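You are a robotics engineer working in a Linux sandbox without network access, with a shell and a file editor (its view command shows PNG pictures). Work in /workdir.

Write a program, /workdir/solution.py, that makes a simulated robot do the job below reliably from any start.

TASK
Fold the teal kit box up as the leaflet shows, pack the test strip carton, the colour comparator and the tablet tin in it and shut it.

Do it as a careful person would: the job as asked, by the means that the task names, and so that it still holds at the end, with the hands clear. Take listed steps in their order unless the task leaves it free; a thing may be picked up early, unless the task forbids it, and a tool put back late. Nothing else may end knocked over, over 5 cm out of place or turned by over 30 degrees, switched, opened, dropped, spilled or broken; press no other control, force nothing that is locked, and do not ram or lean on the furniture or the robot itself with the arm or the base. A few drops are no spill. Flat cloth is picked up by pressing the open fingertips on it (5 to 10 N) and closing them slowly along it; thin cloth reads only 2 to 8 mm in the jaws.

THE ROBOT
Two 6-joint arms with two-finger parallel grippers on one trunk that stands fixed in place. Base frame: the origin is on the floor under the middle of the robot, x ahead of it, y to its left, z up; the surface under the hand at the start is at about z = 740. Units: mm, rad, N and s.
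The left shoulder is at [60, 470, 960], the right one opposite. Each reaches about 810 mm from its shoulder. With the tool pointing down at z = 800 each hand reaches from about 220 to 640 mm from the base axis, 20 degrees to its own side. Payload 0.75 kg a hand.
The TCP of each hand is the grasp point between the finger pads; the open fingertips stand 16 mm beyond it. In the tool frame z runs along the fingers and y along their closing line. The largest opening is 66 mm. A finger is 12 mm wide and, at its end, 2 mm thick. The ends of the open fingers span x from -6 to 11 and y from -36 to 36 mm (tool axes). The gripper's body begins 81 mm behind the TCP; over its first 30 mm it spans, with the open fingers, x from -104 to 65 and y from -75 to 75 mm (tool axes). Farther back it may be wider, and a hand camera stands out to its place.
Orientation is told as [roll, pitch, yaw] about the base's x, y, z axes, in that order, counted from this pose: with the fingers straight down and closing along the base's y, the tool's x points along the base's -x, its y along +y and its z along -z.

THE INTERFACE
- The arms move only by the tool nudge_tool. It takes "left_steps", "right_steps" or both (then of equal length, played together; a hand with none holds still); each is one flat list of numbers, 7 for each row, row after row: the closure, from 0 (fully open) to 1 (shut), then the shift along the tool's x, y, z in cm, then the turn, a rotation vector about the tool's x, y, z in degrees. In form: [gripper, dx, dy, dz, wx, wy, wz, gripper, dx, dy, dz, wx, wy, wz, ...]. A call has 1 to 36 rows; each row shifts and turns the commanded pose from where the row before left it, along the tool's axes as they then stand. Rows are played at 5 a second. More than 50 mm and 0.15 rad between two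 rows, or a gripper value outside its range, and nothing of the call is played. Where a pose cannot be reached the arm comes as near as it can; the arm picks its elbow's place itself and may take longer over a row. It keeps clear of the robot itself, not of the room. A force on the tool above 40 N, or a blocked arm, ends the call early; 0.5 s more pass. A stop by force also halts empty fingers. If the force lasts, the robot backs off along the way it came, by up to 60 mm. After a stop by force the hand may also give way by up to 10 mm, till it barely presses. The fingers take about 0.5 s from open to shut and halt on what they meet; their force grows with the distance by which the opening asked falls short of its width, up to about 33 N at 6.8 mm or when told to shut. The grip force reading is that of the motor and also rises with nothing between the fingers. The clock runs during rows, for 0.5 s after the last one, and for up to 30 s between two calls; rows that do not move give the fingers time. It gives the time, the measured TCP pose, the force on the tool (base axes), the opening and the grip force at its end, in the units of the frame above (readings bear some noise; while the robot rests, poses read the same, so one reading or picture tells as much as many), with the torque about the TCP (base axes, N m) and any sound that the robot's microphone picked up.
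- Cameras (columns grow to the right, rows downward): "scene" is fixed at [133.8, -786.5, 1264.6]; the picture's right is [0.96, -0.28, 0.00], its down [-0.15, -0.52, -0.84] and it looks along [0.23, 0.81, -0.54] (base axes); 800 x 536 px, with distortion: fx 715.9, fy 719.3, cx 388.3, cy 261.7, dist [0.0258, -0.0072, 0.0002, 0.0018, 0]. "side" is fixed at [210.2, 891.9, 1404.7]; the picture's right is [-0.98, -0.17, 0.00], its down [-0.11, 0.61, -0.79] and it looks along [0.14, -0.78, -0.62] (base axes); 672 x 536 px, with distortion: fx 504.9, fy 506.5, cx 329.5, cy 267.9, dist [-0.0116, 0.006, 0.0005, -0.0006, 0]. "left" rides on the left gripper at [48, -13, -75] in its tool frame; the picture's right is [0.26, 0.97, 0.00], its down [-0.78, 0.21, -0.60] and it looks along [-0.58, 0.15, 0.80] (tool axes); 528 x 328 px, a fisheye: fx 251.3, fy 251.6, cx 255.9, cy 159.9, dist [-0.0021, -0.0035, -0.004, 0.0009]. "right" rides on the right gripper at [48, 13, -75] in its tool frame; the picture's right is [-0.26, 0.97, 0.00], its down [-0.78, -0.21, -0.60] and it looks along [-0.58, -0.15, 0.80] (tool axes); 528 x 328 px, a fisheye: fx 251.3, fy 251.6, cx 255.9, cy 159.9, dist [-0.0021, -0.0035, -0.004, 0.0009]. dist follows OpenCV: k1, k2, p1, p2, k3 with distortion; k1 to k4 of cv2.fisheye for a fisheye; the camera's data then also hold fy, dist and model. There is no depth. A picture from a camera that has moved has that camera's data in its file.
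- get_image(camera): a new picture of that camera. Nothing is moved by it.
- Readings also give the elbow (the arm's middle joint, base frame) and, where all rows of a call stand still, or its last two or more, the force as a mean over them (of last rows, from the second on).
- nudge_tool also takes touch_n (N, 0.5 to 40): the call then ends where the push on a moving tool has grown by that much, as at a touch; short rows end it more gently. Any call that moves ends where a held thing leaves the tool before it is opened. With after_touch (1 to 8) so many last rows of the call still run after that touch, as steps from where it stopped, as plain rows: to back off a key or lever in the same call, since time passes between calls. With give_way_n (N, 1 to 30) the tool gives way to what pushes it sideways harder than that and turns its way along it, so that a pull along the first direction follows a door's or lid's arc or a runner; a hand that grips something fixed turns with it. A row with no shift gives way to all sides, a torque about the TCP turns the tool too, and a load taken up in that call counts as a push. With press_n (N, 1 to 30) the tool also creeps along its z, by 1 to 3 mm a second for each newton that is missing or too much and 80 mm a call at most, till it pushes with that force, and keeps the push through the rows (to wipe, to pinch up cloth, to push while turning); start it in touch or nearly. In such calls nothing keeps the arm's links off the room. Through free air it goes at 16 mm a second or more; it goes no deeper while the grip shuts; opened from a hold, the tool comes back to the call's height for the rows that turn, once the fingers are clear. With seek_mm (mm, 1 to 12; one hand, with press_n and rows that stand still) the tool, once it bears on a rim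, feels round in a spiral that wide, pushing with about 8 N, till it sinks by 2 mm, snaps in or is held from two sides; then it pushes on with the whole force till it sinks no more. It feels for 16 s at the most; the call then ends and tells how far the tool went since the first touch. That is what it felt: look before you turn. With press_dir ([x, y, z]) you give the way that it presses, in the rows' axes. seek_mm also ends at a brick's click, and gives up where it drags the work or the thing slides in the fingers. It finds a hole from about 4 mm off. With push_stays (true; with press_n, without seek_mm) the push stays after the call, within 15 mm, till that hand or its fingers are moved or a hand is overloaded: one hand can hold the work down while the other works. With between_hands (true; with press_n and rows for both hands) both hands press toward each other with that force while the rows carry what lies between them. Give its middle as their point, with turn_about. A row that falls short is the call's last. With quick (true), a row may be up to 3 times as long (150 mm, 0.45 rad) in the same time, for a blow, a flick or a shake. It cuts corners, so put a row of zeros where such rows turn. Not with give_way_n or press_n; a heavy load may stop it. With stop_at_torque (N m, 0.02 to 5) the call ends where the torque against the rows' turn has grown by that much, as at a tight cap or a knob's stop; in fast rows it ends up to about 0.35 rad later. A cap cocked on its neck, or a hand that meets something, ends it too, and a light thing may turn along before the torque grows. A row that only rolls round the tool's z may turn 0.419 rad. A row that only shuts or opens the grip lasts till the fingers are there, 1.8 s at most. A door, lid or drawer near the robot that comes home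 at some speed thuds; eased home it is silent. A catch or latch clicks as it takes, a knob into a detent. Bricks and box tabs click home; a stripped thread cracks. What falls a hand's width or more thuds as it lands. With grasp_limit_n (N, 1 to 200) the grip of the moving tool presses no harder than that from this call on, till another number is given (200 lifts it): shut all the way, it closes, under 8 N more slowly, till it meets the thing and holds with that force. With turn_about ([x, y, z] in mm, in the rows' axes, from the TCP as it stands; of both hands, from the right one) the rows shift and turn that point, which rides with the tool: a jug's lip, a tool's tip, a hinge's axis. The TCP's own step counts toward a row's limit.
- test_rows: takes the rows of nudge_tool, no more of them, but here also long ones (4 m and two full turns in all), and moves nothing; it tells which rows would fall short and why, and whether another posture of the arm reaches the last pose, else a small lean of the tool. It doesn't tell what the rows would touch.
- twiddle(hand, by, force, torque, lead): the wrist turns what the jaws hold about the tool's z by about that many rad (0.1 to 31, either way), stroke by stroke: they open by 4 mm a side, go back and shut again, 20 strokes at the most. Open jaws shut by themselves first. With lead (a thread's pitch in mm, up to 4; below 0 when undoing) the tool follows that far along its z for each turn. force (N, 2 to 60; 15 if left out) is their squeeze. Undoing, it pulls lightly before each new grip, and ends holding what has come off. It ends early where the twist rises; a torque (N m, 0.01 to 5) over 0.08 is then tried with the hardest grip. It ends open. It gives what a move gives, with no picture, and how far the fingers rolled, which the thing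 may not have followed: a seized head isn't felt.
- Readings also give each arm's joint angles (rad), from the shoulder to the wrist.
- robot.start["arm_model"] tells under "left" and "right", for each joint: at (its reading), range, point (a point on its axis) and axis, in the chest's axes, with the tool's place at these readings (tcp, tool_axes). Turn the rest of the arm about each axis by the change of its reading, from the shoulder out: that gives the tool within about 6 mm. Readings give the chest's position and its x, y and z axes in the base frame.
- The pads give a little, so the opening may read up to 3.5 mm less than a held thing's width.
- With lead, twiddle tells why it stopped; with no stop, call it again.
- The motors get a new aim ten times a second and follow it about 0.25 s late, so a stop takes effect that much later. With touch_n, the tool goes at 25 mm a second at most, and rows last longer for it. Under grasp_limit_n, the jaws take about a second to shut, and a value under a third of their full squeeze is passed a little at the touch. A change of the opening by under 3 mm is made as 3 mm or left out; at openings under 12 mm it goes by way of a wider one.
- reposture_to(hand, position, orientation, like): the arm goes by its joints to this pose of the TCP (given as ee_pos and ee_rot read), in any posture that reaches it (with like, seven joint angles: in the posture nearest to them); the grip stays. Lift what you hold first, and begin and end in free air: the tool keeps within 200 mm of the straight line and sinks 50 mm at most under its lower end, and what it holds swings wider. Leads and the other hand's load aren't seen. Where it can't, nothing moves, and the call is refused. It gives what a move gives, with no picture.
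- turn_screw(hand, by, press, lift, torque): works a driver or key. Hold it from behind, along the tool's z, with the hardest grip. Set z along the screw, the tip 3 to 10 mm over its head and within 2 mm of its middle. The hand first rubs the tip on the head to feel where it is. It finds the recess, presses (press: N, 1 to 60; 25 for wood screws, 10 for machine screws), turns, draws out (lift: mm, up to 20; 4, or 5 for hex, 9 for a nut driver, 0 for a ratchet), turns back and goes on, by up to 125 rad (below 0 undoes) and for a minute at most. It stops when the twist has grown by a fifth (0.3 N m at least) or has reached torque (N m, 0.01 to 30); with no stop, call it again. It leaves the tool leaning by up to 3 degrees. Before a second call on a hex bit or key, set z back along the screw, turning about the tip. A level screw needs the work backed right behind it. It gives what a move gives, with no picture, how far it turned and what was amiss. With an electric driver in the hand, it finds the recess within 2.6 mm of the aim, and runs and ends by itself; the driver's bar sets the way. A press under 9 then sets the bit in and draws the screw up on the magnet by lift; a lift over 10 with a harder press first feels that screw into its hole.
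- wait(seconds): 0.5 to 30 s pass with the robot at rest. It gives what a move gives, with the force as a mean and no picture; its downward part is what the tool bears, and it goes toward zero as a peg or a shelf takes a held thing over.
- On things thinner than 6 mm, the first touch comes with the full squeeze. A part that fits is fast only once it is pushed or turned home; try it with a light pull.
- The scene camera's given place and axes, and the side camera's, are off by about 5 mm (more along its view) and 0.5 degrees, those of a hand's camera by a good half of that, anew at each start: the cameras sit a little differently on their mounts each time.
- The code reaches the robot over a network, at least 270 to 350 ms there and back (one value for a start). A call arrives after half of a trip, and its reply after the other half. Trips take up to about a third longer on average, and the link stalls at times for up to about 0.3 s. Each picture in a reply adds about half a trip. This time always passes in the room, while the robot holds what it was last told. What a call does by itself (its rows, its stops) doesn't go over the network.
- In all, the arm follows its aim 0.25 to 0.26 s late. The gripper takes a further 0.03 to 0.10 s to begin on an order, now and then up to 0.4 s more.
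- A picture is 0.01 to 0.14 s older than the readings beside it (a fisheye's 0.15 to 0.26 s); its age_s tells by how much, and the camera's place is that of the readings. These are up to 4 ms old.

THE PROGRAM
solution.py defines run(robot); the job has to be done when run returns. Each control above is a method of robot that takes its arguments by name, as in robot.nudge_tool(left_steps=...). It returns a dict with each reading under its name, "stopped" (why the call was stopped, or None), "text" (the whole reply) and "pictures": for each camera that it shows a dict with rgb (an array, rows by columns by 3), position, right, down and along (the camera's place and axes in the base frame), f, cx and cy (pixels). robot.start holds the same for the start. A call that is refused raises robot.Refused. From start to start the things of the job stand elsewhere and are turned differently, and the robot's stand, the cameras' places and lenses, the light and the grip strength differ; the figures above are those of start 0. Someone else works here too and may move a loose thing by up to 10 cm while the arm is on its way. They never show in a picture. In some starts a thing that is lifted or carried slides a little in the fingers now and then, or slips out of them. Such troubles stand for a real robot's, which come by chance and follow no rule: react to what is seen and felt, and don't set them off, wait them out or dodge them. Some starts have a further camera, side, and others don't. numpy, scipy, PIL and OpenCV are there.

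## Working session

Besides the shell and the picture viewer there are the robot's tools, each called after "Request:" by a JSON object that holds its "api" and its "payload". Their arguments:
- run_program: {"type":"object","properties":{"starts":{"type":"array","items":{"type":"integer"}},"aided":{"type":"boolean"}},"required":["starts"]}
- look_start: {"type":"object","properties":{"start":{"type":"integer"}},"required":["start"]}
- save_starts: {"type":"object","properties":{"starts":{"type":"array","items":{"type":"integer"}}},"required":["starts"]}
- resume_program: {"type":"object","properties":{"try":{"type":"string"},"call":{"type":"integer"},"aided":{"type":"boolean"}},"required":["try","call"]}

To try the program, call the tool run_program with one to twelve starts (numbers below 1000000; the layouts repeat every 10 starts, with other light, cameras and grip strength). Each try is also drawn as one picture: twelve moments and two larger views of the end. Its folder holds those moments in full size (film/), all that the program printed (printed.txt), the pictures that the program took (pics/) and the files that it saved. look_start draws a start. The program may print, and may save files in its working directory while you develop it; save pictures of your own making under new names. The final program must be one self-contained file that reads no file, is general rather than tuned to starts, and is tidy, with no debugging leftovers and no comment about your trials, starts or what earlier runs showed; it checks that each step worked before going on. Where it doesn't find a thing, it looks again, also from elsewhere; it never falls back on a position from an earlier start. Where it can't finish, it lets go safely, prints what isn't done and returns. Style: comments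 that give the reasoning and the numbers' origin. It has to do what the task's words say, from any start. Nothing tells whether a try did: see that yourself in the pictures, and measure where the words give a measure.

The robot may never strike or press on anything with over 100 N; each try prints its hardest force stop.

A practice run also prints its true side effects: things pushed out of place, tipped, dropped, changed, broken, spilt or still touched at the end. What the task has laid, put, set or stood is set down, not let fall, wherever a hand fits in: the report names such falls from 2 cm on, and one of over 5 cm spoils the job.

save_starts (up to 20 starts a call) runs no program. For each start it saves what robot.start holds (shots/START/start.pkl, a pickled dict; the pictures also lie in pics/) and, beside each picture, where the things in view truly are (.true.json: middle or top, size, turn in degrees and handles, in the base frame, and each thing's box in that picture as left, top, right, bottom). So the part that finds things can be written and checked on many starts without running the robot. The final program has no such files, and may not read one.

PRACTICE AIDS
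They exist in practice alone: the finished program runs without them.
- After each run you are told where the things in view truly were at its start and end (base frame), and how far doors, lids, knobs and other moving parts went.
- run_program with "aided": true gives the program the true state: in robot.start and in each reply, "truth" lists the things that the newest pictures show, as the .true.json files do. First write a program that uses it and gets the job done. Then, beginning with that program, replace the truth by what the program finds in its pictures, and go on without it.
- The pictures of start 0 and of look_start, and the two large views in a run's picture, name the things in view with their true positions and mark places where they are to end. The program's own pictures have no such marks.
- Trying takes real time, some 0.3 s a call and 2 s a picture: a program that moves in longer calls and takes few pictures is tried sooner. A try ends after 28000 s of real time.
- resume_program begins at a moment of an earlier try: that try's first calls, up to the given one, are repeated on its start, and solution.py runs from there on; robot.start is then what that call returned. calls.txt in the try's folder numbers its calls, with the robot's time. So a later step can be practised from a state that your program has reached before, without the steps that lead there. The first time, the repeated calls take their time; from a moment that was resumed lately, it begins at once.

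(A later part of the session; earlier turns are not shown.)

```bash
cd /workdir && cat src/p3_things.py src/p4_job.py
```

```text
def agreement(views, box):
    """The share of the expected edge points that are found within 3 pixels."""
    found, expected = evidence(views, box, 3)
    return found / max(expected, 30)


def merit(views, box, reach, only=None):
    """Edges found speak for a box, and edges missed against it; so does teal that it covers or leaves bare."""
    found, expected = evidence(views, box, reach, only)
    return found - .3 * expected + .1 * sum(cover(view, box) for view in views)


def scan_fold(views, box, name):
    """The box with the angle of one fold that fits best, out of its whole range."""
    family = [name]
    for other, panel in PANELS.items():
        family += [other] * (panel[0] in family)
    _, point, axis, _ = PANELS[name]
    lever = max(np.linalg.norm(np.cross(np.r_[np.subtract(corner, point), 0], axis))
                for other in family for corner in PANELS[other][3])

    def score(angle):       # a fold that no picture shows stays as it was
        return (merit(views, box.folded({name: angle}), 6, [INDEX[other] for other in family])
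                - .05 * abs(angle - box.angles[name]))

    most = 92 if PANELS[name][0] == 'base' else 112     # the walls stop each other
    # A step moves the outermost edge by 7 mm, about as far as the search for an edge goes.
    return box.folded({name: max([box.angles[name], *np.arange(0, most, np.degrees(7 / lever))], key=score)})


def search_box(views, box, folds=(), steps=(24, 24, .12)):
    """The pose and the angles of the named folds, near those of the box, at which it covers the teal best."""
    def varied(values):
        return Box(values[:3], box.angles | dict(zip(folds, values[3:])))

    def score(values):
        return sum(cover(view, varied(values)) for view in views) - np.abs(values - start)[3:].sum()

    start = np.r_[box.pose, [box.angles[name] for name in folds]]
    return varied(climb(score, start, np.r_[steps, [16] * len(folds)], 3)[0])


def find_box(views, angles=()):
    """The box with these folds, from anywhere in front of the robot and at any yaw."""
    def covers(box):
        return sum(cover(view, box) for view in views)

    xs, ys = np.arange(180., 620, 5), np.arange(-400., 500, 5)
    rows, columns = np.nonzero(sum(view.plan(view.tealness, xs, ys, TABLE) > .3 for view in views))
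    if len(rows) < 500:
        return None
    middle = np.array([xs[columns].mean(), ys[rows].mean(), 0])
    # The middle of all the card lies up to 60 mm from that of the base, toward the lid.
    boxes = [Box([*(middle - turn(yaw * Z) @ Y * 55)[:2], yaw], angles) for yaw in np.arange(-np.pi, np.pi, np.pi / 12)]
    return max((search_box(views, box) for box in sorted(boxes, key=covers)[-4:]), key=covers)


def measure_box(views, guesses, folds, calibration):
    """The box that fits the views best, or None. The named folds are free, the other angles are a guess's.

    Blur and shadows leave about 0.8 of a well placed box's edge points to be found; a misplaced one has under 0.5.
    """
    def fitted(box):
        box = fit_box(views, box, calibration)[0]
        for name in folds:
            box = scan_fold(views, box, name)
        box = fit_box(views, box, calibration, folds)[0]
        return merit(views, box, 3), agreement(views, box), box

    fits = [fitted(guesses[0]), *(fitted(search_box(views, guess, folds)) for guess in guesses)]
    if max(fit[1] for fit in fits) < .6:
        elsewhere = (find_box(views, guess.angles) for guess in guesses)
        fits += [fitted(search_box(views, box, folds)) for box in elsewhere if box]
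    _, share, box = max(fits, key=lambda fit: fit[0])
    return box if share > .5 else None


def find_table_edge(views):
    """The x of the table's front edge, which runs along y and is brighter than the floor behind it."""
    xs, ys, steps = np.arange(160., 310, 2), np.arange(-350., 400, 5), []
    for view in views:
        grey = view.plan(np.where(view.tealness > .15, np.nan, view.grey), xs, ys, TABLE, np.nan)
        grey[grey < 60] = np.nan
        steps.append(np.log(grey[:, 4:] / grey[:, :-4]))
    steps = np.concatenate(steps)
    profile = [np.median(column[~np.isnan(column)]) if (~np.isnan(column)).sum() > 20 else 0 for column in steps.T]
    return xs[2 + np.argmax(profile)] if max(profile) > .05 else None


# --------------------------------------------------------------------------------- the items

CARTON, TIN, COMPARATOR = 'test strip carton', 'tablet tin', 'colour comparator'
# Length, width and height; each item is gripped across its width.
SIZE = {CARTON: (85, 42, 20), TIN: (51, 51, 20), COMPARATOR: (90, 36, 22)}
# The comparator's seven patches, from red to violet, lie 11.8 mm apart along the middle of its top.
PATCHES = np.array([[225, 35, 35], [235, 140, 35], [235, 220, 40], [100, 190, 55], [45, 150, 125],
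                    [45, 85, 185], [110, 55, 170]])
PATCH_POINTS = np.array([[[11.8 * k + x, y - 1, 22] for x, y in itertools.product((-4.5, 0, 4.5), repeat=2)]
                         for k in range(-3, 4)])
GROUND_POINTS = np.array([[[x, y, 22] for x in range(-36, 37, 6)] for y in (-14, 14)])


def chroma(rgb):
    grey = rgb.mean(-1, keepdims=True)
    return (rgb - grey) / (grey + 20)


def orange(view):
    """Where the picture is orange, and where a lamp's glare may have burnt the orange out."""
    if not hasattr(view, 'orange'):
        red, green, blue = view.rgb.transpose(2, 0, 1)
        mask = (red - blue > .4 * red + 10) & (green > .25 * red) & ((green < .8 * red) | (red > 245))
        mask = cv2.morphologyEx(mask.astype(np.float32), cv2.MORPH_CLOSE, np.ones((5, 5)))      # closes over the print
        view.orange = mask, ((red > 245) & (mask == 0)).astype(np.float32)
    return view.orange


def likeness(name, view, pose, floor):
    """How well the item at this pose (x, y, yaw), standing on the level floor, fits the picture; 1 at best."""
    def pixels(points):
        return view.project(points @ turn(pose[2] * Z).T + [pose[0], pose[1], floor])

    if name == CARTON:      # the overlap of its outline with the orange near it
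        corners = np.array(list(itertools.product((-.5, .5), (-.5, .5), (0, 1)))) * SIZE[name]
        sums = []
        for scale in (1, 1.4):
            mask = np.zeros(view.grey.shape, np.uint8)
            hull = cv2.convexHull((pixels(corners * [scale, scale, 1]).clip(-999, 1999) * 8).astype(np.int32))
            cv2.fillConvexPoly(mask, hull, 1, shift=3)
            counts = [cv2.mean(part, mask)[0] * cv2.countNonZero(mask) for part in orange(view)]
            sums.append([*counts, cv2.contourArea(hull) / 64])      # the hull is in eighths of a pixel
        (inside, glare, area), (around, _, _) = sums
        return (inside + min(.5 * glare, 3 * inside)) / (area + around - inside + 1)
    if name == COMPARATOR:  # the colours of its patches, on a colourless ground
        seen, wanted = chroma(sample(view.rgb, pixels(PATCH_POINTS))), chroma(PATCHES)[:, None]
        size = np.maximum(np.linalg.norm(seen, axis=2), .7 * np.linalg.norm(wanted, axis=2))
        ground = chroma(sample(view.rgb, pixels(GROUND_POINTS)))
        return np.mean(np.sum(seen * wanted, 2) / size / np.linalg.norm(wanted, axis=2)) - np.abs(ground).mean()
    # The tin's top is colourless, bears print, and is brighter all round than its shadow or its side.
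    around = np.arange(0, 360, 12)
    rings = pixels(np.array([np.c_[r * cos(around), r * sin(around), np.full(30, 20)] for r in (5, 11, 22, 28.5)]))
    grey = sample(view.grey, rings)
    # Up to a third of the rim may border on something black, such as a finger or a wall's shadow.
    clear = sample(view.hidden, rings[3:], 1)[0] == 0
    contrast = np.tanh((grey[2] - grey[3]) / (grey[2] + 1) / .15) * (clear | (clear.mean() > 2 / 3))
    printed = grey[:2].min() < .95 * np.percentile(grey[2], 75)
    white = np.abs(chroma(sample(view.rgb, rings[:2]))).mean() < .12
    return (contrast.mean() - contrast.std() / 2) * (1 if printed and white else .3)


def likely_places(name, view, region, floor):
    """The few places within the region (x from, x to, y from, y to) where the item may be."""
    xs, ys = np.arange(*region[:2], 2.), np.arange(*region[2:], 2.)
    top = floor + SIZE[name][2]
    if name == CARTON:
        hints = cv2.GaussianBlur(view.plan(orange(view)[0], xs, ys, top - 10), (0, 0), 8)
    elif name == COMPARATOR:    # its middle patch is the only leaf green thing
        red, green, blue = view.plan(view.rgb, xs, ys, top).transpose(2, 0, 1)
        hints = cv2.GaussianBlur(np.maximum(green - np.maximum(red, blue), 0) * (red > .8 * blue), (0, 0), 2)
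    else:
        grey = view.plan(view.grey, xs, ys, top)
        radius = 2 * np.hypot(*np.mgrid[-16:17, -16:17])
        rim, outside = (np.abs(radius - 21) < 3).astype(np.float32), (np.abs(radius - 29) < 3).astype(np.float32)
        hints = cv2.filter2D(grey, -1, rim / rim.sum() - outside / outside.sum())
        hints *= cv2.erode((grey > 60).astype(np.uint8), (radius < 24).astype(np.uint8))
    rows, columns = np.nonzero((hints == cv2.dilate(hints, np.ones((15, 15)))) & (hints > .01))
    return [(xs[columns[k]], ys[rows[k]]) for k in np.argsort(-hints[rows, columns])[:8 if name == TIN else 3]]


def find_item(name, views, region, floor=TABLE):
    """The item's pose (x, y, yaw), or None.

    Other things reach a likeness of about 0.4 and the item itself 0.7 or more, so it has to fit two
    pictures, or one very well.
    """
    def fit(views, pose):
        return sum(max(0, likeness(name, view, pose, floor) - .2) for view in views)

    yaws, steps = ([0], (4, 4, 0)) if name == TIN else (np.arange(-np.pi, np.pi, np.pi / 12), (4, 4, .1))
    best, top = None, .6
    for view in views:
        for place in likely_places(name, view, region, floor):
            start = max(([*place, yaw] for yaw in yaws), key=lambda pose: fit([view], pose))
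            pose, value = climb(lambda pose: fit([view], pose), start, steps, 1)
            if value > .2:
                showing = [other for other in views if likeness(name, other, pose, floor) > .1]
                pose, value = climb(lambda pose: fit(showing, pose), pose, steps, 3)
                if value > top:
                    best, top = pose, value
    return best


# ----------------------------------------------------------------------------------- the job

# Poses of the left hand from which the blank shows the arm's offsets best; the right hand's are
# their mirror images. Each is x, y, height, lean forward, lean to the side, and yaw. They were
# chosen for the least expected error of the fingertips in the poses that the folds need.
CHART_POSES = [(340, 150, 90, -40, 10, -45), (420, 205, 120, 0, 25, -135), (260, 175, 160, 45, -5, -45),
               (450, 230, 100, -20, -55, -75), (410, 340, 160, -30, -55, 30), (360, 200, 210, 35, -50, 165)]


class Lookout(Rig):
    """Knows where things are."""

    def __init__(self, robot):
        super().__init__(robot)
        self.mounts = {hand: camera_mount(arm, robot.start) for hand, arm in self.arms.items()}
        self.calibration = np.zeros(30)
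        self.box = self.table_edge = None
        self.items = {}

    def view(self, camera):
        return View(camera, self.call('get_image', camera=camera)['pictures'][camera], self.mounts, self.calibration)

    def look_from(self, aims):
        """The last aim is held for two more rows, because a hand's picture is up to 0.26 s old."""
        self.move({hand: [aim.but(swing=True), aim, aim] for hand, aim in aims.items()})
        return [self.view(hand) for hand in aims]

    def perch(self, hand, x, y):
        """High over the table, fingers shut, the camera looking down and in toward the middle."""
        return Aim(np.array([x, y, TABLE + 230]), tool_axes(-Z, X * SIDE[hand]), 0)

    def overview(self):
        """Pictures from over both ends of the box and of the scene. A raised lid is also viewed from farther out."""
        x, y = np.clip(self.box.pose[:2], (330, -120), (420, 120)) if self.box else (380, 0)
        views = []
        for distance in (260, 150) if self.box and self.box.angles['back wall'] > 20 else (150,):
            views += self.look_from({hand: self.perch(hand, x, y + distance * side) for hand, side in SIDE.items()})
        return views + [self.view('scene')]

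    def calibrate(self):
        """Finds the blank, the errors of the arms and the cameras, and the table's edge."""
        for _ in range(3):
            self.box, self.calibration = None, np.zeros(30)
            views = self.overview()
            self.box = find_box(views)
            if self.box is None:
                continue
            self.box = search_box(views[-1:], self.box, steps=(8, 8, .03))
            for view in views[:2]:
                self.align_wrist(view)
            self.learn(views, (20, 14, 10, 7, 4))
            for x, y, height, ahead, aside, yaw in CHART_POSES:
                views += self.look_from({
                    hand: Aim(np.array([x, side * y, TABLE + height]),
                              turn(np.radians([side * aside, -ahead, 0])) @ turn(Z * np.radians(side * yaw)) @ DOWN, 0)
                    for hand, side in SIDE.items()})
                self.learn(views, (20, 12, 7, 4))
            views += self.overview()
            self.learn(views, (7, 4, 3))
            # If the blank was moved meanwhile, no one pose of it fits all the pictures.
            counts = (evidence([view], self.box, 3) for view in views)
            if all(found > .45 * expected - 10 for found, expected in counts):
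                self.table_edge = find_table_edge([view for view in views if view.camera in SIDE])
                return
        raise Unfinished('the flat blank was not found')

    def align_wrist(self, view):
        """A first guess at a wrist's offsets, which turn the picture by more than the search for edges spans."""
        joints = UNKNOWNS[view.camera][3:6]

        def score(offsets):
            self.calibration[joints] = offsets
            view.place(self.calibration)
            return cover(view, self.box)

        score(climb(score, np.zeros(3), (.03, .03, .03), 2)[0])

    def learn(self, views, reaches):
        self.box, self.calibration = fit_box(views, self.box, self.calibration, learn=True, reaches=reaches)
        for hand, arm in self.arms.items():
            offsets = self.calibration[UNKNOWNS[hand][:6]]
            arm.q, arm.offsets = arm.q + offsets - arm.offsets, offsets

    def survey(self, *outcomes):
        """Measures the box's pose and some of its folds. Each outcome names angles that these may now have."""
        guesses = [*(self.box.folded(outcome) for outcome in outcomes), self.box]
        folds = [name for name in PANELS if any(name in outcome for outcome in outcomes)]
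        for _ in range(3):
            box = measure_box(self.overview(), guesses, folds, self.calibration)
            if box:
                self.box = box
                return
        raise Unfinished('the box was lost from sight')
```

```bash
cd /workdir && cat src/p5_folds.py
```

```text
STRIP = ('front wall', 'wall top', 'inner wall')


class Folder(Lookout):
    """Folds the box.

    A crease springs back to about 0.6 of the angle at which it was held for 8 s, so each one is
    held well beyond its place. Places are given in the box's frame, and follow from the blank's
    outline and the fingers' size.
    """

    creased = pressed = False       # what the front wall's pictures cannot tell

    def reach_for(self, hand, aim, way=Z, far=80, near=14):
        """Comes up to an aim from one side and learns there by how much the arm falls short."""
        self.move({hand: aim.but(way * far, swing=True)})
        self.check_unmoved()
        self.move({hand: aim.but(way * near)}, 20, trim=True)
        self.check_unmoved()

    def feel_table(self, hand, aim):
        """How much higher than the aim, which is meant to touch the table, the hand finds it."""
        self.reach_for(hand, aim, near=12)
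        self.move({hand: [aim, aim.but(force=-4 * Z)]}, 4)
        return (self.arms[hand].reached(self.reading) - aim.tip)[2]

    def check_unmoved(self):
        """Someone may have moved the box since it was last seen, unless a hand holds it."""
        if not self.holding and agreement([self.view('scene')], self.box) < .4:
            raise Setback('the box has been moved')

    def hold_down(self, hand, x, y, along, closing, force=20):
        """Pins the base to the table. With the joints' friction in the reading, 20 N stays under the stop at 40."""
        aim = Aim(self.box.at(x, y, 3), self.box.tool(along, closing), 0)
        self.reach_for(hand, aim)
        self.holding[hand] = aim.but(force=-force * Z)
        self.move({hand: [aim, self.holding[hand]]}, 5)

    def bracing(self, force=0 * Z):
        """The holding hand's aim, with a force against the other hand's push."""
        return {hand: aim.but(force=aim.force + force) for hand, aim in self.holding.items()}

    def release(self):
        for hand in list(self.holding):
            aim = self.holding.pop(hand).but(force=0 * Z)
            aim.width = aim.width or 36 * (self.width(hand) > 5)
            self.move({hand: [aim, aim, aim.but(Z * 15), aim.but(Z * 15, back=100, step=30)]}, 6)

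    def lies_at(self, x, y, yaw, slack=1):
        """The tolerances are about what a drag by two fingertips can keep."""
        return (np.abs(self.box.pose - [x, y, np.radians(yaw)]) < slack * np.array([8, 10, .06])).all()

    def slide_blank(self, x, y, yaw):
        """Drags the blank by two fingertips, one on the lid and one on the base. They slip a little."""
        goal = np.array([x, y, np.radians(yaw)])
        way = [Box(self.box.pose + u * (goal - self.box.pose)) for u in np.linspace(0, 1, 5)]
        aims = {}
        for hand, spot in (('left', 200), ('right', -25)):
            points = [box.at(0, spot, 3) for box in way]
            farthest = max(points, key=lambda point: np.linalg.norm(point - shoulder(hand)))
            axes = upright(hand, farthest + Z * 60) @ DOWN
            # The joints' friction adds to the push of a hand that moves away from its shoulder, and takes
            # from that of one coming back.
            heading = unit(points[-1] - points[0])
            push = 10 - 4 * heading @ unit(points[0] - shoulder(hand))
            aims[hand] = [Aim(point, axes, 0, 7 * heading - push * Z) for point in points]
        first, last = ({hand: path[k].but(force=0 * Z) for hand, path in aims.items()} for k in (0, -1))
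        self.move({hand: [aim.but(Z * 70, swing=True), aim.but(Z * 14, step=15)] for hand, aim in first.items()},
                  trim=True)
        self.check_unmoved()
        self.move({hand: [first[hand], path[0].but(force=path[0].force * Z), *path] for hand, path in aims.items()}, 6)
        self.move({hand: [aim, aim.but(Z * 15), aim.but(Z * 80, step=30)] for hand, aim in last.items()}, 6)

    # A panel that lies flat on the table is prised up by its edge: a fingertip slides along the
    # table, pushes on the edge toward the hinge, and carries it up by friction. So the push has to
    # be several times the lift, and it grows with each try.

    def edge_aims(self, hinge, out, length, axes, finger):
        """Gives the aim of a finger at the edge of a panel that stands at an angle, or deep behind it."""
        hinge = self.box.at(*hinge, HALF_CARD)
        across = np.cross(out, Z)
        along = unit(axes[:, 2] - across * (axes[:, 2] @ across))

        def at(angle, deep=0, gap=0, inward=0, onward=0, down=0, width=OPEN):
            radial, normal = out * cos(angle) + Z * sin(angle), Z * cos(angle) - out * sin(angle)
            behind = deep * (along if along @ normal < 0 else -radial)
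            point = hinge + radial * length - normal * HALF_CARD + behind + gap * out
            return Aim(point, axes, width, onward * normal - inward * radial - down * Z, finger)

        return at

    def prise(self, hand, at, out, push, down, lift, top):
        """Starts 7 mm off the edge, which is twice what the calibration leaves in doubt, and lifts to the top angle."""
        self.reach_for(hand, at(0, gap=7))
        self.move({hand: [at(0, gap=7), at(0, gap=7, down=2), at(0, inward=3, down=2), at(0, inward=.7 * push, down=3)],
                   **self.bracing(out * .3 * push)}, 3)
        self.move({hand: at(0, inward=push, down=down), **self.bracing(out * .5 * push)}, 3)
        self.move({hand: [at(a, inward=push, onward=lift * (1 + a / 40)) for a in range(0, top + 1, 5)]}, 6)
        self.wait(3)
        clear = at(top - 25, gap=12)
        self.move({hand: [at(top - 10, inward=4, onward=2), at(top - 20), clear, clear.but(Z * 80, step=30)],
                   **self.bracing()}, 6)

    def take_side(self, name):
        """One hand holds the base down; the other, which is returned with its aims, works on a side wall.

        The first leans away, to leave room. The second hardly leans along the edge, or only a corner
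        of its fingertip would bear on the card.
        """
        if name == 'near side':
            self.hold_down('right', 55, 25, [.05, .75, -1], Y, 23)
            hand, sx, y = 'left', -1, 35
        else:
            self.hold_down('left', -25, -40, [.15, -.75, -1], Y, 23)
            hand, sx, y = 'right', 1, -50
        out, axes = sx * self.box.axes[:, 0], self.box.tool([-.21 * sx, .08 * sx, -1], sx * X)
        return hand, self.edge_aims((sx * BASE_X, y), out, WALL, axes, 1), out

    def prise_side(self, name):
        self.prise(*self.take_side(name), push=16 + 2 * self.tries, down=10, lift=3, top=40)

    def fold_side(self, name):
        """The finger goes behind the raised edge and takes the wall over to 135 degrees."""
        hand, at, _ = self.take_side(name)
        start = min(self.box.angles[name], 65)
        deep = min(14, WALL * sin(start) - 1)
        self.reach_for(hand, at(start, deep, gap=12), near=10)
        rising = [at(a, np.interp(a, [start, 70], [deep, 14]), inward=np.interp(a, [45, 75], [6, 0]), onward=3)
                  for a in np.linspace(start, 90, 8)[1:]]
        # The hand closes half way, or its other finger would meet the base.
        over = [at(a, 14, onward=4, width=32) for a in np.linspace(90, 135, 5)]
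        self.move({hand: [at(start, deep, gap=9), at(start, deep, inward=6, onward=1), *rising, *over]}, 7)
        self.wait(8)
        back = [at(a, 14, width=32) for a in np.linspace(135, 60, 5)]
        self.move({hand: [*back, back[-1].but(Z * 70, step=30)]}, 10)

    def fold_ear(self, name):
        """Pinches an ear from above, 40 mm from its hinge, and twists it in by 150 degrees."""
        sx, sy = (-1 if 'near' in name else 1), (-1 if 'front' in name else 1)
        if sy < 0:
            self.hold_down('left', 0, 60, [.15, -.55, -1], -X, 15)
        else:
            self.hold_down('right', 0, -48, [0, .45, -1], X, 15)
        hand = 'right' if sy < 0 else 'left'

        def at(angle, width, x=104):
            twist = turn(Z * np.radians(sx * sy * angle))
            point = np.array([sx * x, sy * EAR_Y, 27]) + twist @ Y * sy * 40
            return Aim(self.box.at(*point), self.box.axes @ twist @ tool_axes(-Z, X * sx * sy), width)

        # The side wall leans outward, and the pinch draws it upright.
        start, top_x = self.box.angles[name], BASE_X + 45 * cos(self.box.angles[PANELS[name][0]])
        self.reach_for(hand, at(start, 34, top_x), far=70, near=38)
        self.move({hand: [at(start, 34, top_x), at(start, 16, 103)]}, 10)
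        self.pinch(hand, at(start, 0, 102))
        self.move({hand: [at(a, 0, np.interp(a, [0, 45], [102, 104])) for a in np.linspace(start, 150, 16)[1:]]}, 15)
        self.wait(8)
        loose = at(90, 20)
        self.move({hand: [*(at(a, 0) for a in range(140, 89, -10)), loose, loose, loose.but(Z * 70, step=30)]}, 15)

    # The front wall, the wall top and the inner wall lie in one strip, and are the right hand's.

    def hold_behind_front(self, y=30):
        self.hold_down('left', 0, y, [.15, -.8, -1], -X)

    def stands(self):
        """Let go, the front wall springs back to about 50 degrees unless its tabs are in their slots."""
        return self.box.angles['front wall'] > 78

    def strip_end(self):
        """The height of the strip's end over the table."""
        return self.box.on('inner wall', 0, INNER_END, -HALF_CARD)[2] - TABLE

    def bend(self):
        """The two close creases' angles together; pictures cannot tell them apart."""
        return self.box.angles['wall top'] + self.box.angles['inner wall']

    def prise_strip(self):
        """The strip bends at all three creases, so that its end turns about a point 118 mm from the middle."""
        self.hold_behind_front()
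        out = -self.box.axes[:, 1]
        at = self.edge_aims((0, -118), out, -INNER_END - 118, self.box.tool([0, .21, -1], Y), -1)
        self.prise('right', at, out, push=15 + 3 * self.tries, down=6, lift=2, top=30)

    def strip_aim(self, wall, top, inner, deep, width=0, finger=0):
        """The fingers lie along the inner wall and reach so deep from its end, with the creases at these angles."""
        strip = self.box.folded(dict(zip(STRIP, (wall, top, inner))))
        return Aim(strip.on('inner wall', 0, INNER_END + deep, finger * HALF_CARD),
                   strip.turns[INDEX['inner wall']] @ tool_axes(Y, Z), width, finger=finger)

    def pinch(self, hand, aim):
        self.move({hand: [aim.but(width=12), aim, aim, aim]}, 8)
        if not 1 < self.width(hand) < 4.5:      # one layer of card, less the pads' give
            raise Setback('the card is not between the fingers')

    def raise_strip(self):
        """Takes the strip by its end and stands it up straight, so that it is the lowest crease that gives."""
        self.hold_behind_front(10)
        # The fingers slope by 47 degrees at least, which keeps the gripper off the table.
        wall = max(5, self.box.angles['front wall'])
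        bend = max(47 - wall, self.bend())
        lifted, out = self.strip_aim(wall, 0, bend, 20, OPEN, -1), -self.box.axes[:, 1]
        end = Aim(self.box.on('inner wall', 0, INNER_END, -HALF_CARD), lifted.axes, OPEN, finger=-1)
        height = max(4.5, self.strip_end() - 20 * sin(wall + bend))
        under = end.but(back=(height - self.strip_end()) / sin(wall + bend))
        # So sloping a finger would dig in if it were pushed along the table. It feels for it, and keeps over it.
        under = under.but(Z * self.feel_table('right', under.but(out * 25 - Z * height)))
        self.move({'right': [under.but(out * 25 + Z * 10), under.but(out * 20)]}, 5, trim=True)
        self.move({'right': [under.but(out * 4), under.but(Z * 3), lifted]}, 6, trim=True)
        self.move({'right': self.strip_aim(wall, 0, bend, 20, 30, -1)}, 8)
        self.pinch('right', self.strip_aim(wall, 0, bend, 20))
        self.move({'right': [self.strip_aim(wall + (72 - wall) * u, 0, bend * (1 - u), 24)
                             for u in np.linspace(0, 1, 6)[1:]]}, 8)
        self.wait(8)
        easing, loose = self.strip_aim(57, 3, 3, 24), self.strip_aim(42, 6, 6, 24, 30)
        self.move({'right': [easing, loose.but(width=0), loose, loose, loose.but(back=60, step=20)]}, 8)

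    def crease_strip(self):
        """Creases the wall top under a pinch across it, or the inner wall's crease would take all the bend."""
        self.hold_behind_front()
        wall, bend = self.box.angles['front wall'], self.bend()
        astride = self.strip_aim(wall, bend, 0, 58, 30)
        self.reach_for('right', astride, -astride.axes[:, 2], far=110, near=20)
        self.move({'right': astride}, 5, trim=True)
        self.pinch('right', astride.but(width=0))
        # The front wall goes down again meanwhile, so that the hand does not lean into the other one.
        self.move({'right': [self.strip_aim(wall + (6 - wall) * u, bend + (119 - bend) * u, 0, 57.5)
                             for u in np.linspace(0, 1, 9)[1:]]}, 10)
        self.wait(8)
        self.creased = True
        easing, loose = self.strip_aim(16, 90, 0, 57), self.strip_aim(25, 72, 0, 57, 30)
        self.move({'right': [easing, loose.but(width=0), loose, loose, loose.but(back=80, step=20)]}, 8)

    def roll_strip(self):
        """One finger raises the front wall from outside; closing, the other draws the inner wall in."""
        self.hold_behind_front()

        def at(y, z, width, tilt=0, finger=-1):
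            return Aim(self.box.at(0, y, z), self.box.tool([0, sin(tilt), -cos(tilt)], Y), width, finger=finger)

        def on_wall(angle, height, width, tilt):
            point = self.box.folded({'front wall': angle}).on('front wall', 0, -BASE_Y - height, -HALF_CARD)
            return at(0, 0, width, tilt).but(point - self.box.at(0, 0, 0))

        start = max(45, self.box.angles['front wall'] + 5)
        self.move({'right': [at(-150, 125, OPEN, 10).but(swing=True), at(-190, 110, OPEN, 25), at(-185, 60, OPEN, 25),
                             at(-165, 18, OPEN, 35).but(step=15)]}, trim=True)
        for path in ([at(-150, 6, OPEN, 35), at(-126, 6, OPEN, 35),     # under the strip, which leans outward
                      on_wall(start - 5, 44, OPEN, 35), on_wall(start, 44, OPEN, 35)],
                     [on_wall(max(start, 60), 44, OPEN, 40), on_wall(75, 44, OPEN, 50)],
                     [on_wall(82, 44, OPEN, 58)],       # tilted so far, the upper finger clears the strip's end
                     [on_wall(80, 25, OPEN, 58)]):
            self.move({'right': path}, 6, trim=True)
        self.move({'right': [on_wall(82, 18, 62, 48), on_wall(84, 18, 52, 35), on_wall(86, 18, 43, 20),
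                             on_wall(88, 18, 34, 8), on_wall(89, 17, 24, 0), on_wall(90, 16, 16, 0)]}, 4)
        shut = at(-77, 16, 0, finger=0)
        for _ in range(5):
            self.move({'right': [shut] * 4}, 4)
            self.wait(6)
            if self.width('right') < 11:    # the two walls and the ears between them are 10 mm thick
                break
            # The inner wall has stuck half way. Its crease gives with time, and a lower grip has more leverage.
            self.move({'right': [at(-71, 22, 30, finger=0)] * 2}, 6, trim=True)
            self.move({'right': at(-70, 15, 30, finger=0)}, 4)
        # Two hands that both hold the box fast would strain against each other.
        self.holding['left'].force = -8 * Z
        self.move(self.holding)
        self.ease_tabs_in()

    def ease_tabs_in(self):
        """A hard grip flattens the double wall, so that its tabs pass their slots. Easing it lets them in."""
        shut = self.front_wall_aim(self.box).but(Z * -2)
        for push, grip in enumerate((200, 14, 10, 8, 6, 5, 4, 3), 15):
            self.move({'right': [shut.but(force=-push * Z)] * 4}, 4, grasp_limit_n=grip)
        loose = shut.but(width=36)
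        self.move({'right': [shut, loose, loose, loose.but(Z * 80, step=30)]}, 6, grasp_limit_n=200)

    def press_tabs(self):
        """A push on the wall top drives the tabs home, each with a click; one on its inner edge levels it."""
        for y in (-75, -71):
            top = Aim(self.box.at(0, y, 57), self.box.tool(-Z, -X), 50)
            self.reach_for('right', top, far=60, near=10)
            self.move({'right': [top, top.but(force=-21 * Z)]}, 4)
            self.wait(8)
            self.move({'right': [top, top.but(Z * 10), top.but(Z * 60, step=30)]}, 4)
        self.pressed = True
        if self.clicks < 2:
            self.hold_front_wall()
            del self.holding['right']
            self.ease_tabs_in()

    # From here on the box is held by its double front wall.

    def front_wall_aim(self, box, tilt=0):
        """The grip on the front wall, with the box tipped forward about its front edge."""
        tip = turn(X * np.radians(tilt))
        point, axes = box.at(*(tip @ [0, 5, 18] - Y * 83)), box.axes @ tip @ DOWN
        return Aim(point, upright('right', point, axes) @ axes, 0)

    def hold_front_wall(self):
        grip = self.front_wall_aim(self.box)
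        self.reach_for('right', grip.but(width=36), near=4)
        self.move({'right': [grip.but(width=36), grip, grip, grip]}, 6)
        self.holding['right'] = grip
        if not 6 < self.width('right') < 12:    # the double wall, less the pads' give
            raise Setback('the front wall is not between the fingers')

    def shift_box(self, x, y, yaw):
        self.hold_front_wall()
        self.holding['right'] = self.front_wall_aim(Box([x, y, np.radians(yaw)]))
        self.move(self.holding, 8)

    def raise_back_wall(self):
        """Tipping the box lifts the flap off the table; the left hand's finger goes under it and swings the lid up."""
        self.hold_front_wall()

        def at(y, z, lean):
            return Aim(self.box.at(0, y, z), self.box.tool([0, -sin(lean), -cos(lean)], Y), OPEN, finger=1)

        def under(angle):       # under the middle of the flap, 228 mm from the back wall's hinge
            return at(BASE_Y + 228 * cos(angle) + HALF_CARD * sin(angle),
                      HALF_CARD + 228 * sin(angle) - HALF_CARD * cos(angle), np.interp(angle, [25, 90], [45, 10]))

        self.move({'left': at(355, 90, 45).but(swing=True)})
        self.move({'right': self.front_wall_aim(self.box, 7)}, 3)
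        self.move({'left': at(355, 22, 45)}, 15, trim=True)
        self.move({'left': [at(345, 15, 45), at(312, 15, 45), under(10)]}, 10)
        self.holding['right'].force = -4 * Z
        self.move({'left': under(18), **self.holding}, 6)
        self.move({'left': [under(a) for a in np.linspace(18, 97, 9)[1:]]}, 15)
        self.wait(8)
        self.move({'left': [*(under(a) for a in np.linspace(97, 50, 5)[1:]), under(50).but(back=60)]}, 20)

    def pinch_and_fold(self, at, start, top, rest):
        """The left hand takes a panel between its fingers, holds it at the top angle and lets it come back."""
        self.hold_front_wall()
        path = [at(a) for a in (*np.linspace(start, top, 15), *np.linspace(top, rest, 6))]
        # Of the two ways round, the one that keeps the last joint farther from its stop.
        path = min(path, [aim.flipped() for aim in path],
                   key=lambda aims: max(abs(aim.joints('left')[5]) for aim in aims))
        self.reach_for('left', path[0].but(width=60), -path[0].axes[:, 2], near=40)
        self.move({'left': [path[0].but(width=width) for width in (60, 30)]}, 10)
        self.pinch('left', path[0])
        self.move({'left': path[1:15]}, 15)
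        self.wait(8)
        loose = path[-1].but(width=26)
        self.move({'left': [*path[16:], loose, loose, loose.but(back=80, step=30)]}, 15)

    def fold_wing(self, name):
        """The fingers come along the wing's crease and take only its far corner, to fit between it and the lid.

        A wing that rests at less than 82 degrees lands on the side wall when the lid is shut.
        """
        sx = -1 if name == 'near wing' else 1

        def at(angle):
            box = self.box.folded({name: angle})
            axes = box.turns[INDEX[name]] @ tool_axes([-sx * sin(5), -cos(5), 0], -Z)
            return Aim(box.on(name, sx * (WING_X + 39), 256), axes, 0)

        self.pinch_and_fold(at, self.box.angles[name], 158, 90)

    def fold_flap(self, name):
        def at(angle):
            box = self.box.folded({name: angle})
            return Aim(box.on(name, 0, FLAP_Y + 7), box.turns[INDEX[name]] @ tool_axes(-Y, -Z), 0)

        self.pinch_and_fold(at, self.box.angles[name], 112, 68)

    def lid_aim(self, wall, lid, radius, pitch, width=0):
        """The upper fingertip is on the outside of the lid, so far from its hinge; the fingers slope by pitch."""
        point = self.box.folded({'back wall': wall, 'lid': lid}).on('lid', 0, LID_Y + radius, -HALF_CARD)
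        axes = self.box.tool([0, -cos(pitch), -sin(pitch)], [0, sin(pitch), -cos(pitch)])
        return Aim(point, axes, width, finger=-1)

    def swing_lid(self):
        """The left hand brings the lid over to 54 degrees, and the back wall upright. Gives the aim that holds both."""
        wall, lid, at = self.box.angles['back wall'], self.box.angles['lid'], self.lid_aim
        stop, behind = at(90, 54, 46, 35, OPEN), self.box.axes[:, 1]
        if wall + lid > 70:     # so steep a lid leaves the hand room to come straight from behind
            self.move({'left': [stop.but(behind * 170 + Z * 120, swing=True), stop.but(behind * 125)]}, trim=True)
        else:
            pitch = max(20, lid + 8)
            under = at(wall - 10, lid, 125, pitch)
            self.move({'left': [at(0, 0, 0, 45).but(swing=True, tip=self.box.at(0, 340, 230)),
                                under.but(tip=self.box.at(0, 340, under.tip[2] - TABLE + 10))]}, trim=True)
            self.move({'left': under}, 15, trim=True)
            self.move({'left': [at(a, lid, 125, pitch) for a in np.linspace(wall, 90, 5)]}, 15, trim=True)
            self.move({'left': [at(90, max(lid, 15), 120, 26), at(90, max(lid, 30), 120, 32),
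                                at(90, max(lid, 32), 118, 42, OPEN)]}, 8, trim=True)
            # The upper finger slides down the lid, until the lower one can back up the back wall.
            self.move({'left': [at(90, 42, 85, 52, OPEN), at(90, 52, 47, 60, OPEN)]}, 8, trim=True)
        self.move({'left': stop}, 8, trim=True)
        return stop

    def shut_lid(self):
        """The left hand swings the lid over from behind; the right tucks the flap in and presses the lid home."""
        def astride(lid, flap, on_lid, on_flap):
            """One fingertip on the lid and one on the flap, so far from the crease between them."""
            box = self.box.folded({'back wall': 90, 'lid': lid, 'flap': flap})
            upper = box.on('lid', 0, FLAP_Y - on_lid, -HALF_CARD)
            lower = box.on('flap', 0, FLAP_Y + on_flap, -HALF_CARD)
            axes = tool_axes(np.cross(upper - lower, self.box.axes[:, 0]), upper - lower)
            return Aim(upper, axes, np.linalg.norm(upper - lower), finger=1)

        ahead = -self.box.axes[:, 1]
        on_wall = Aim(self.box.at(0, -76, 60), self.box.tool([0, 1, -1.1], X), 50)
        self.reach_for('right', on_wall, far=50, near=12)
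        self.holding['right'] = on_wall.but(force=-14 * Z)
        self.move({'right': [on_wall, self.holding['right']]}, 4)
        stop = self.swing_lid()
        self.holding = {'left': stop}
        waiting = astride(54, 55, 25, 32)
        self.move({'right': [on_wall, on_wall.but(Z * 5), on_wall.but(Z * 35 + ahead * 60, step=20)]}, 6)
        self.move({'right': [on_wall.but(Z * 105 + ahead * 80), waiting.but(back=60, swing=True),
                             waiting.but(back=15)]}, trim=True)
        # The flap's tip meets the front wall with the lid at 72 degrees. By then it has to point inward.
        for lid, flap, on_lid, on_flap in ((56, 60, 25, 32), (58, 80, 24, 28), (60, 100, 23, 26), (62, 118, 22, 24),
                                           (68, 118, 22, 24), (74, 118, 22, 23), (79, 112, 22, 20)):
            push = ahead * np.interp(flap, [60, 118], [0, 4])
            self.move({'right': astride(lid, flap, on_lid, on_flap), 'left': stop.but(force=push)}, 6, trim=True)
        self.press_lid()
        self.move({'left': [stop.but(back=80), stop.but(Z * 80, back=80)]})

    def press_lid(self):
        """One fingertip comes down on the wall top, and keeps the other from pushing the lid below it."""
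        flush = Aim(self.box.at(0, -68, 56), self.box.tool([0, .05, -1], Y), 18)
        if not self.holding:
            self.move({'right': flush.but(Z * 90, swing=True)})
        self.move({'right': flush.but(Z * 27), **self.holding}, 6, trim=True)
        self.move({'right': [flush, flush.but(force=-10 * Z)]}, 4)
        self.wait(8)
        self.holding = {'right': flush}
```

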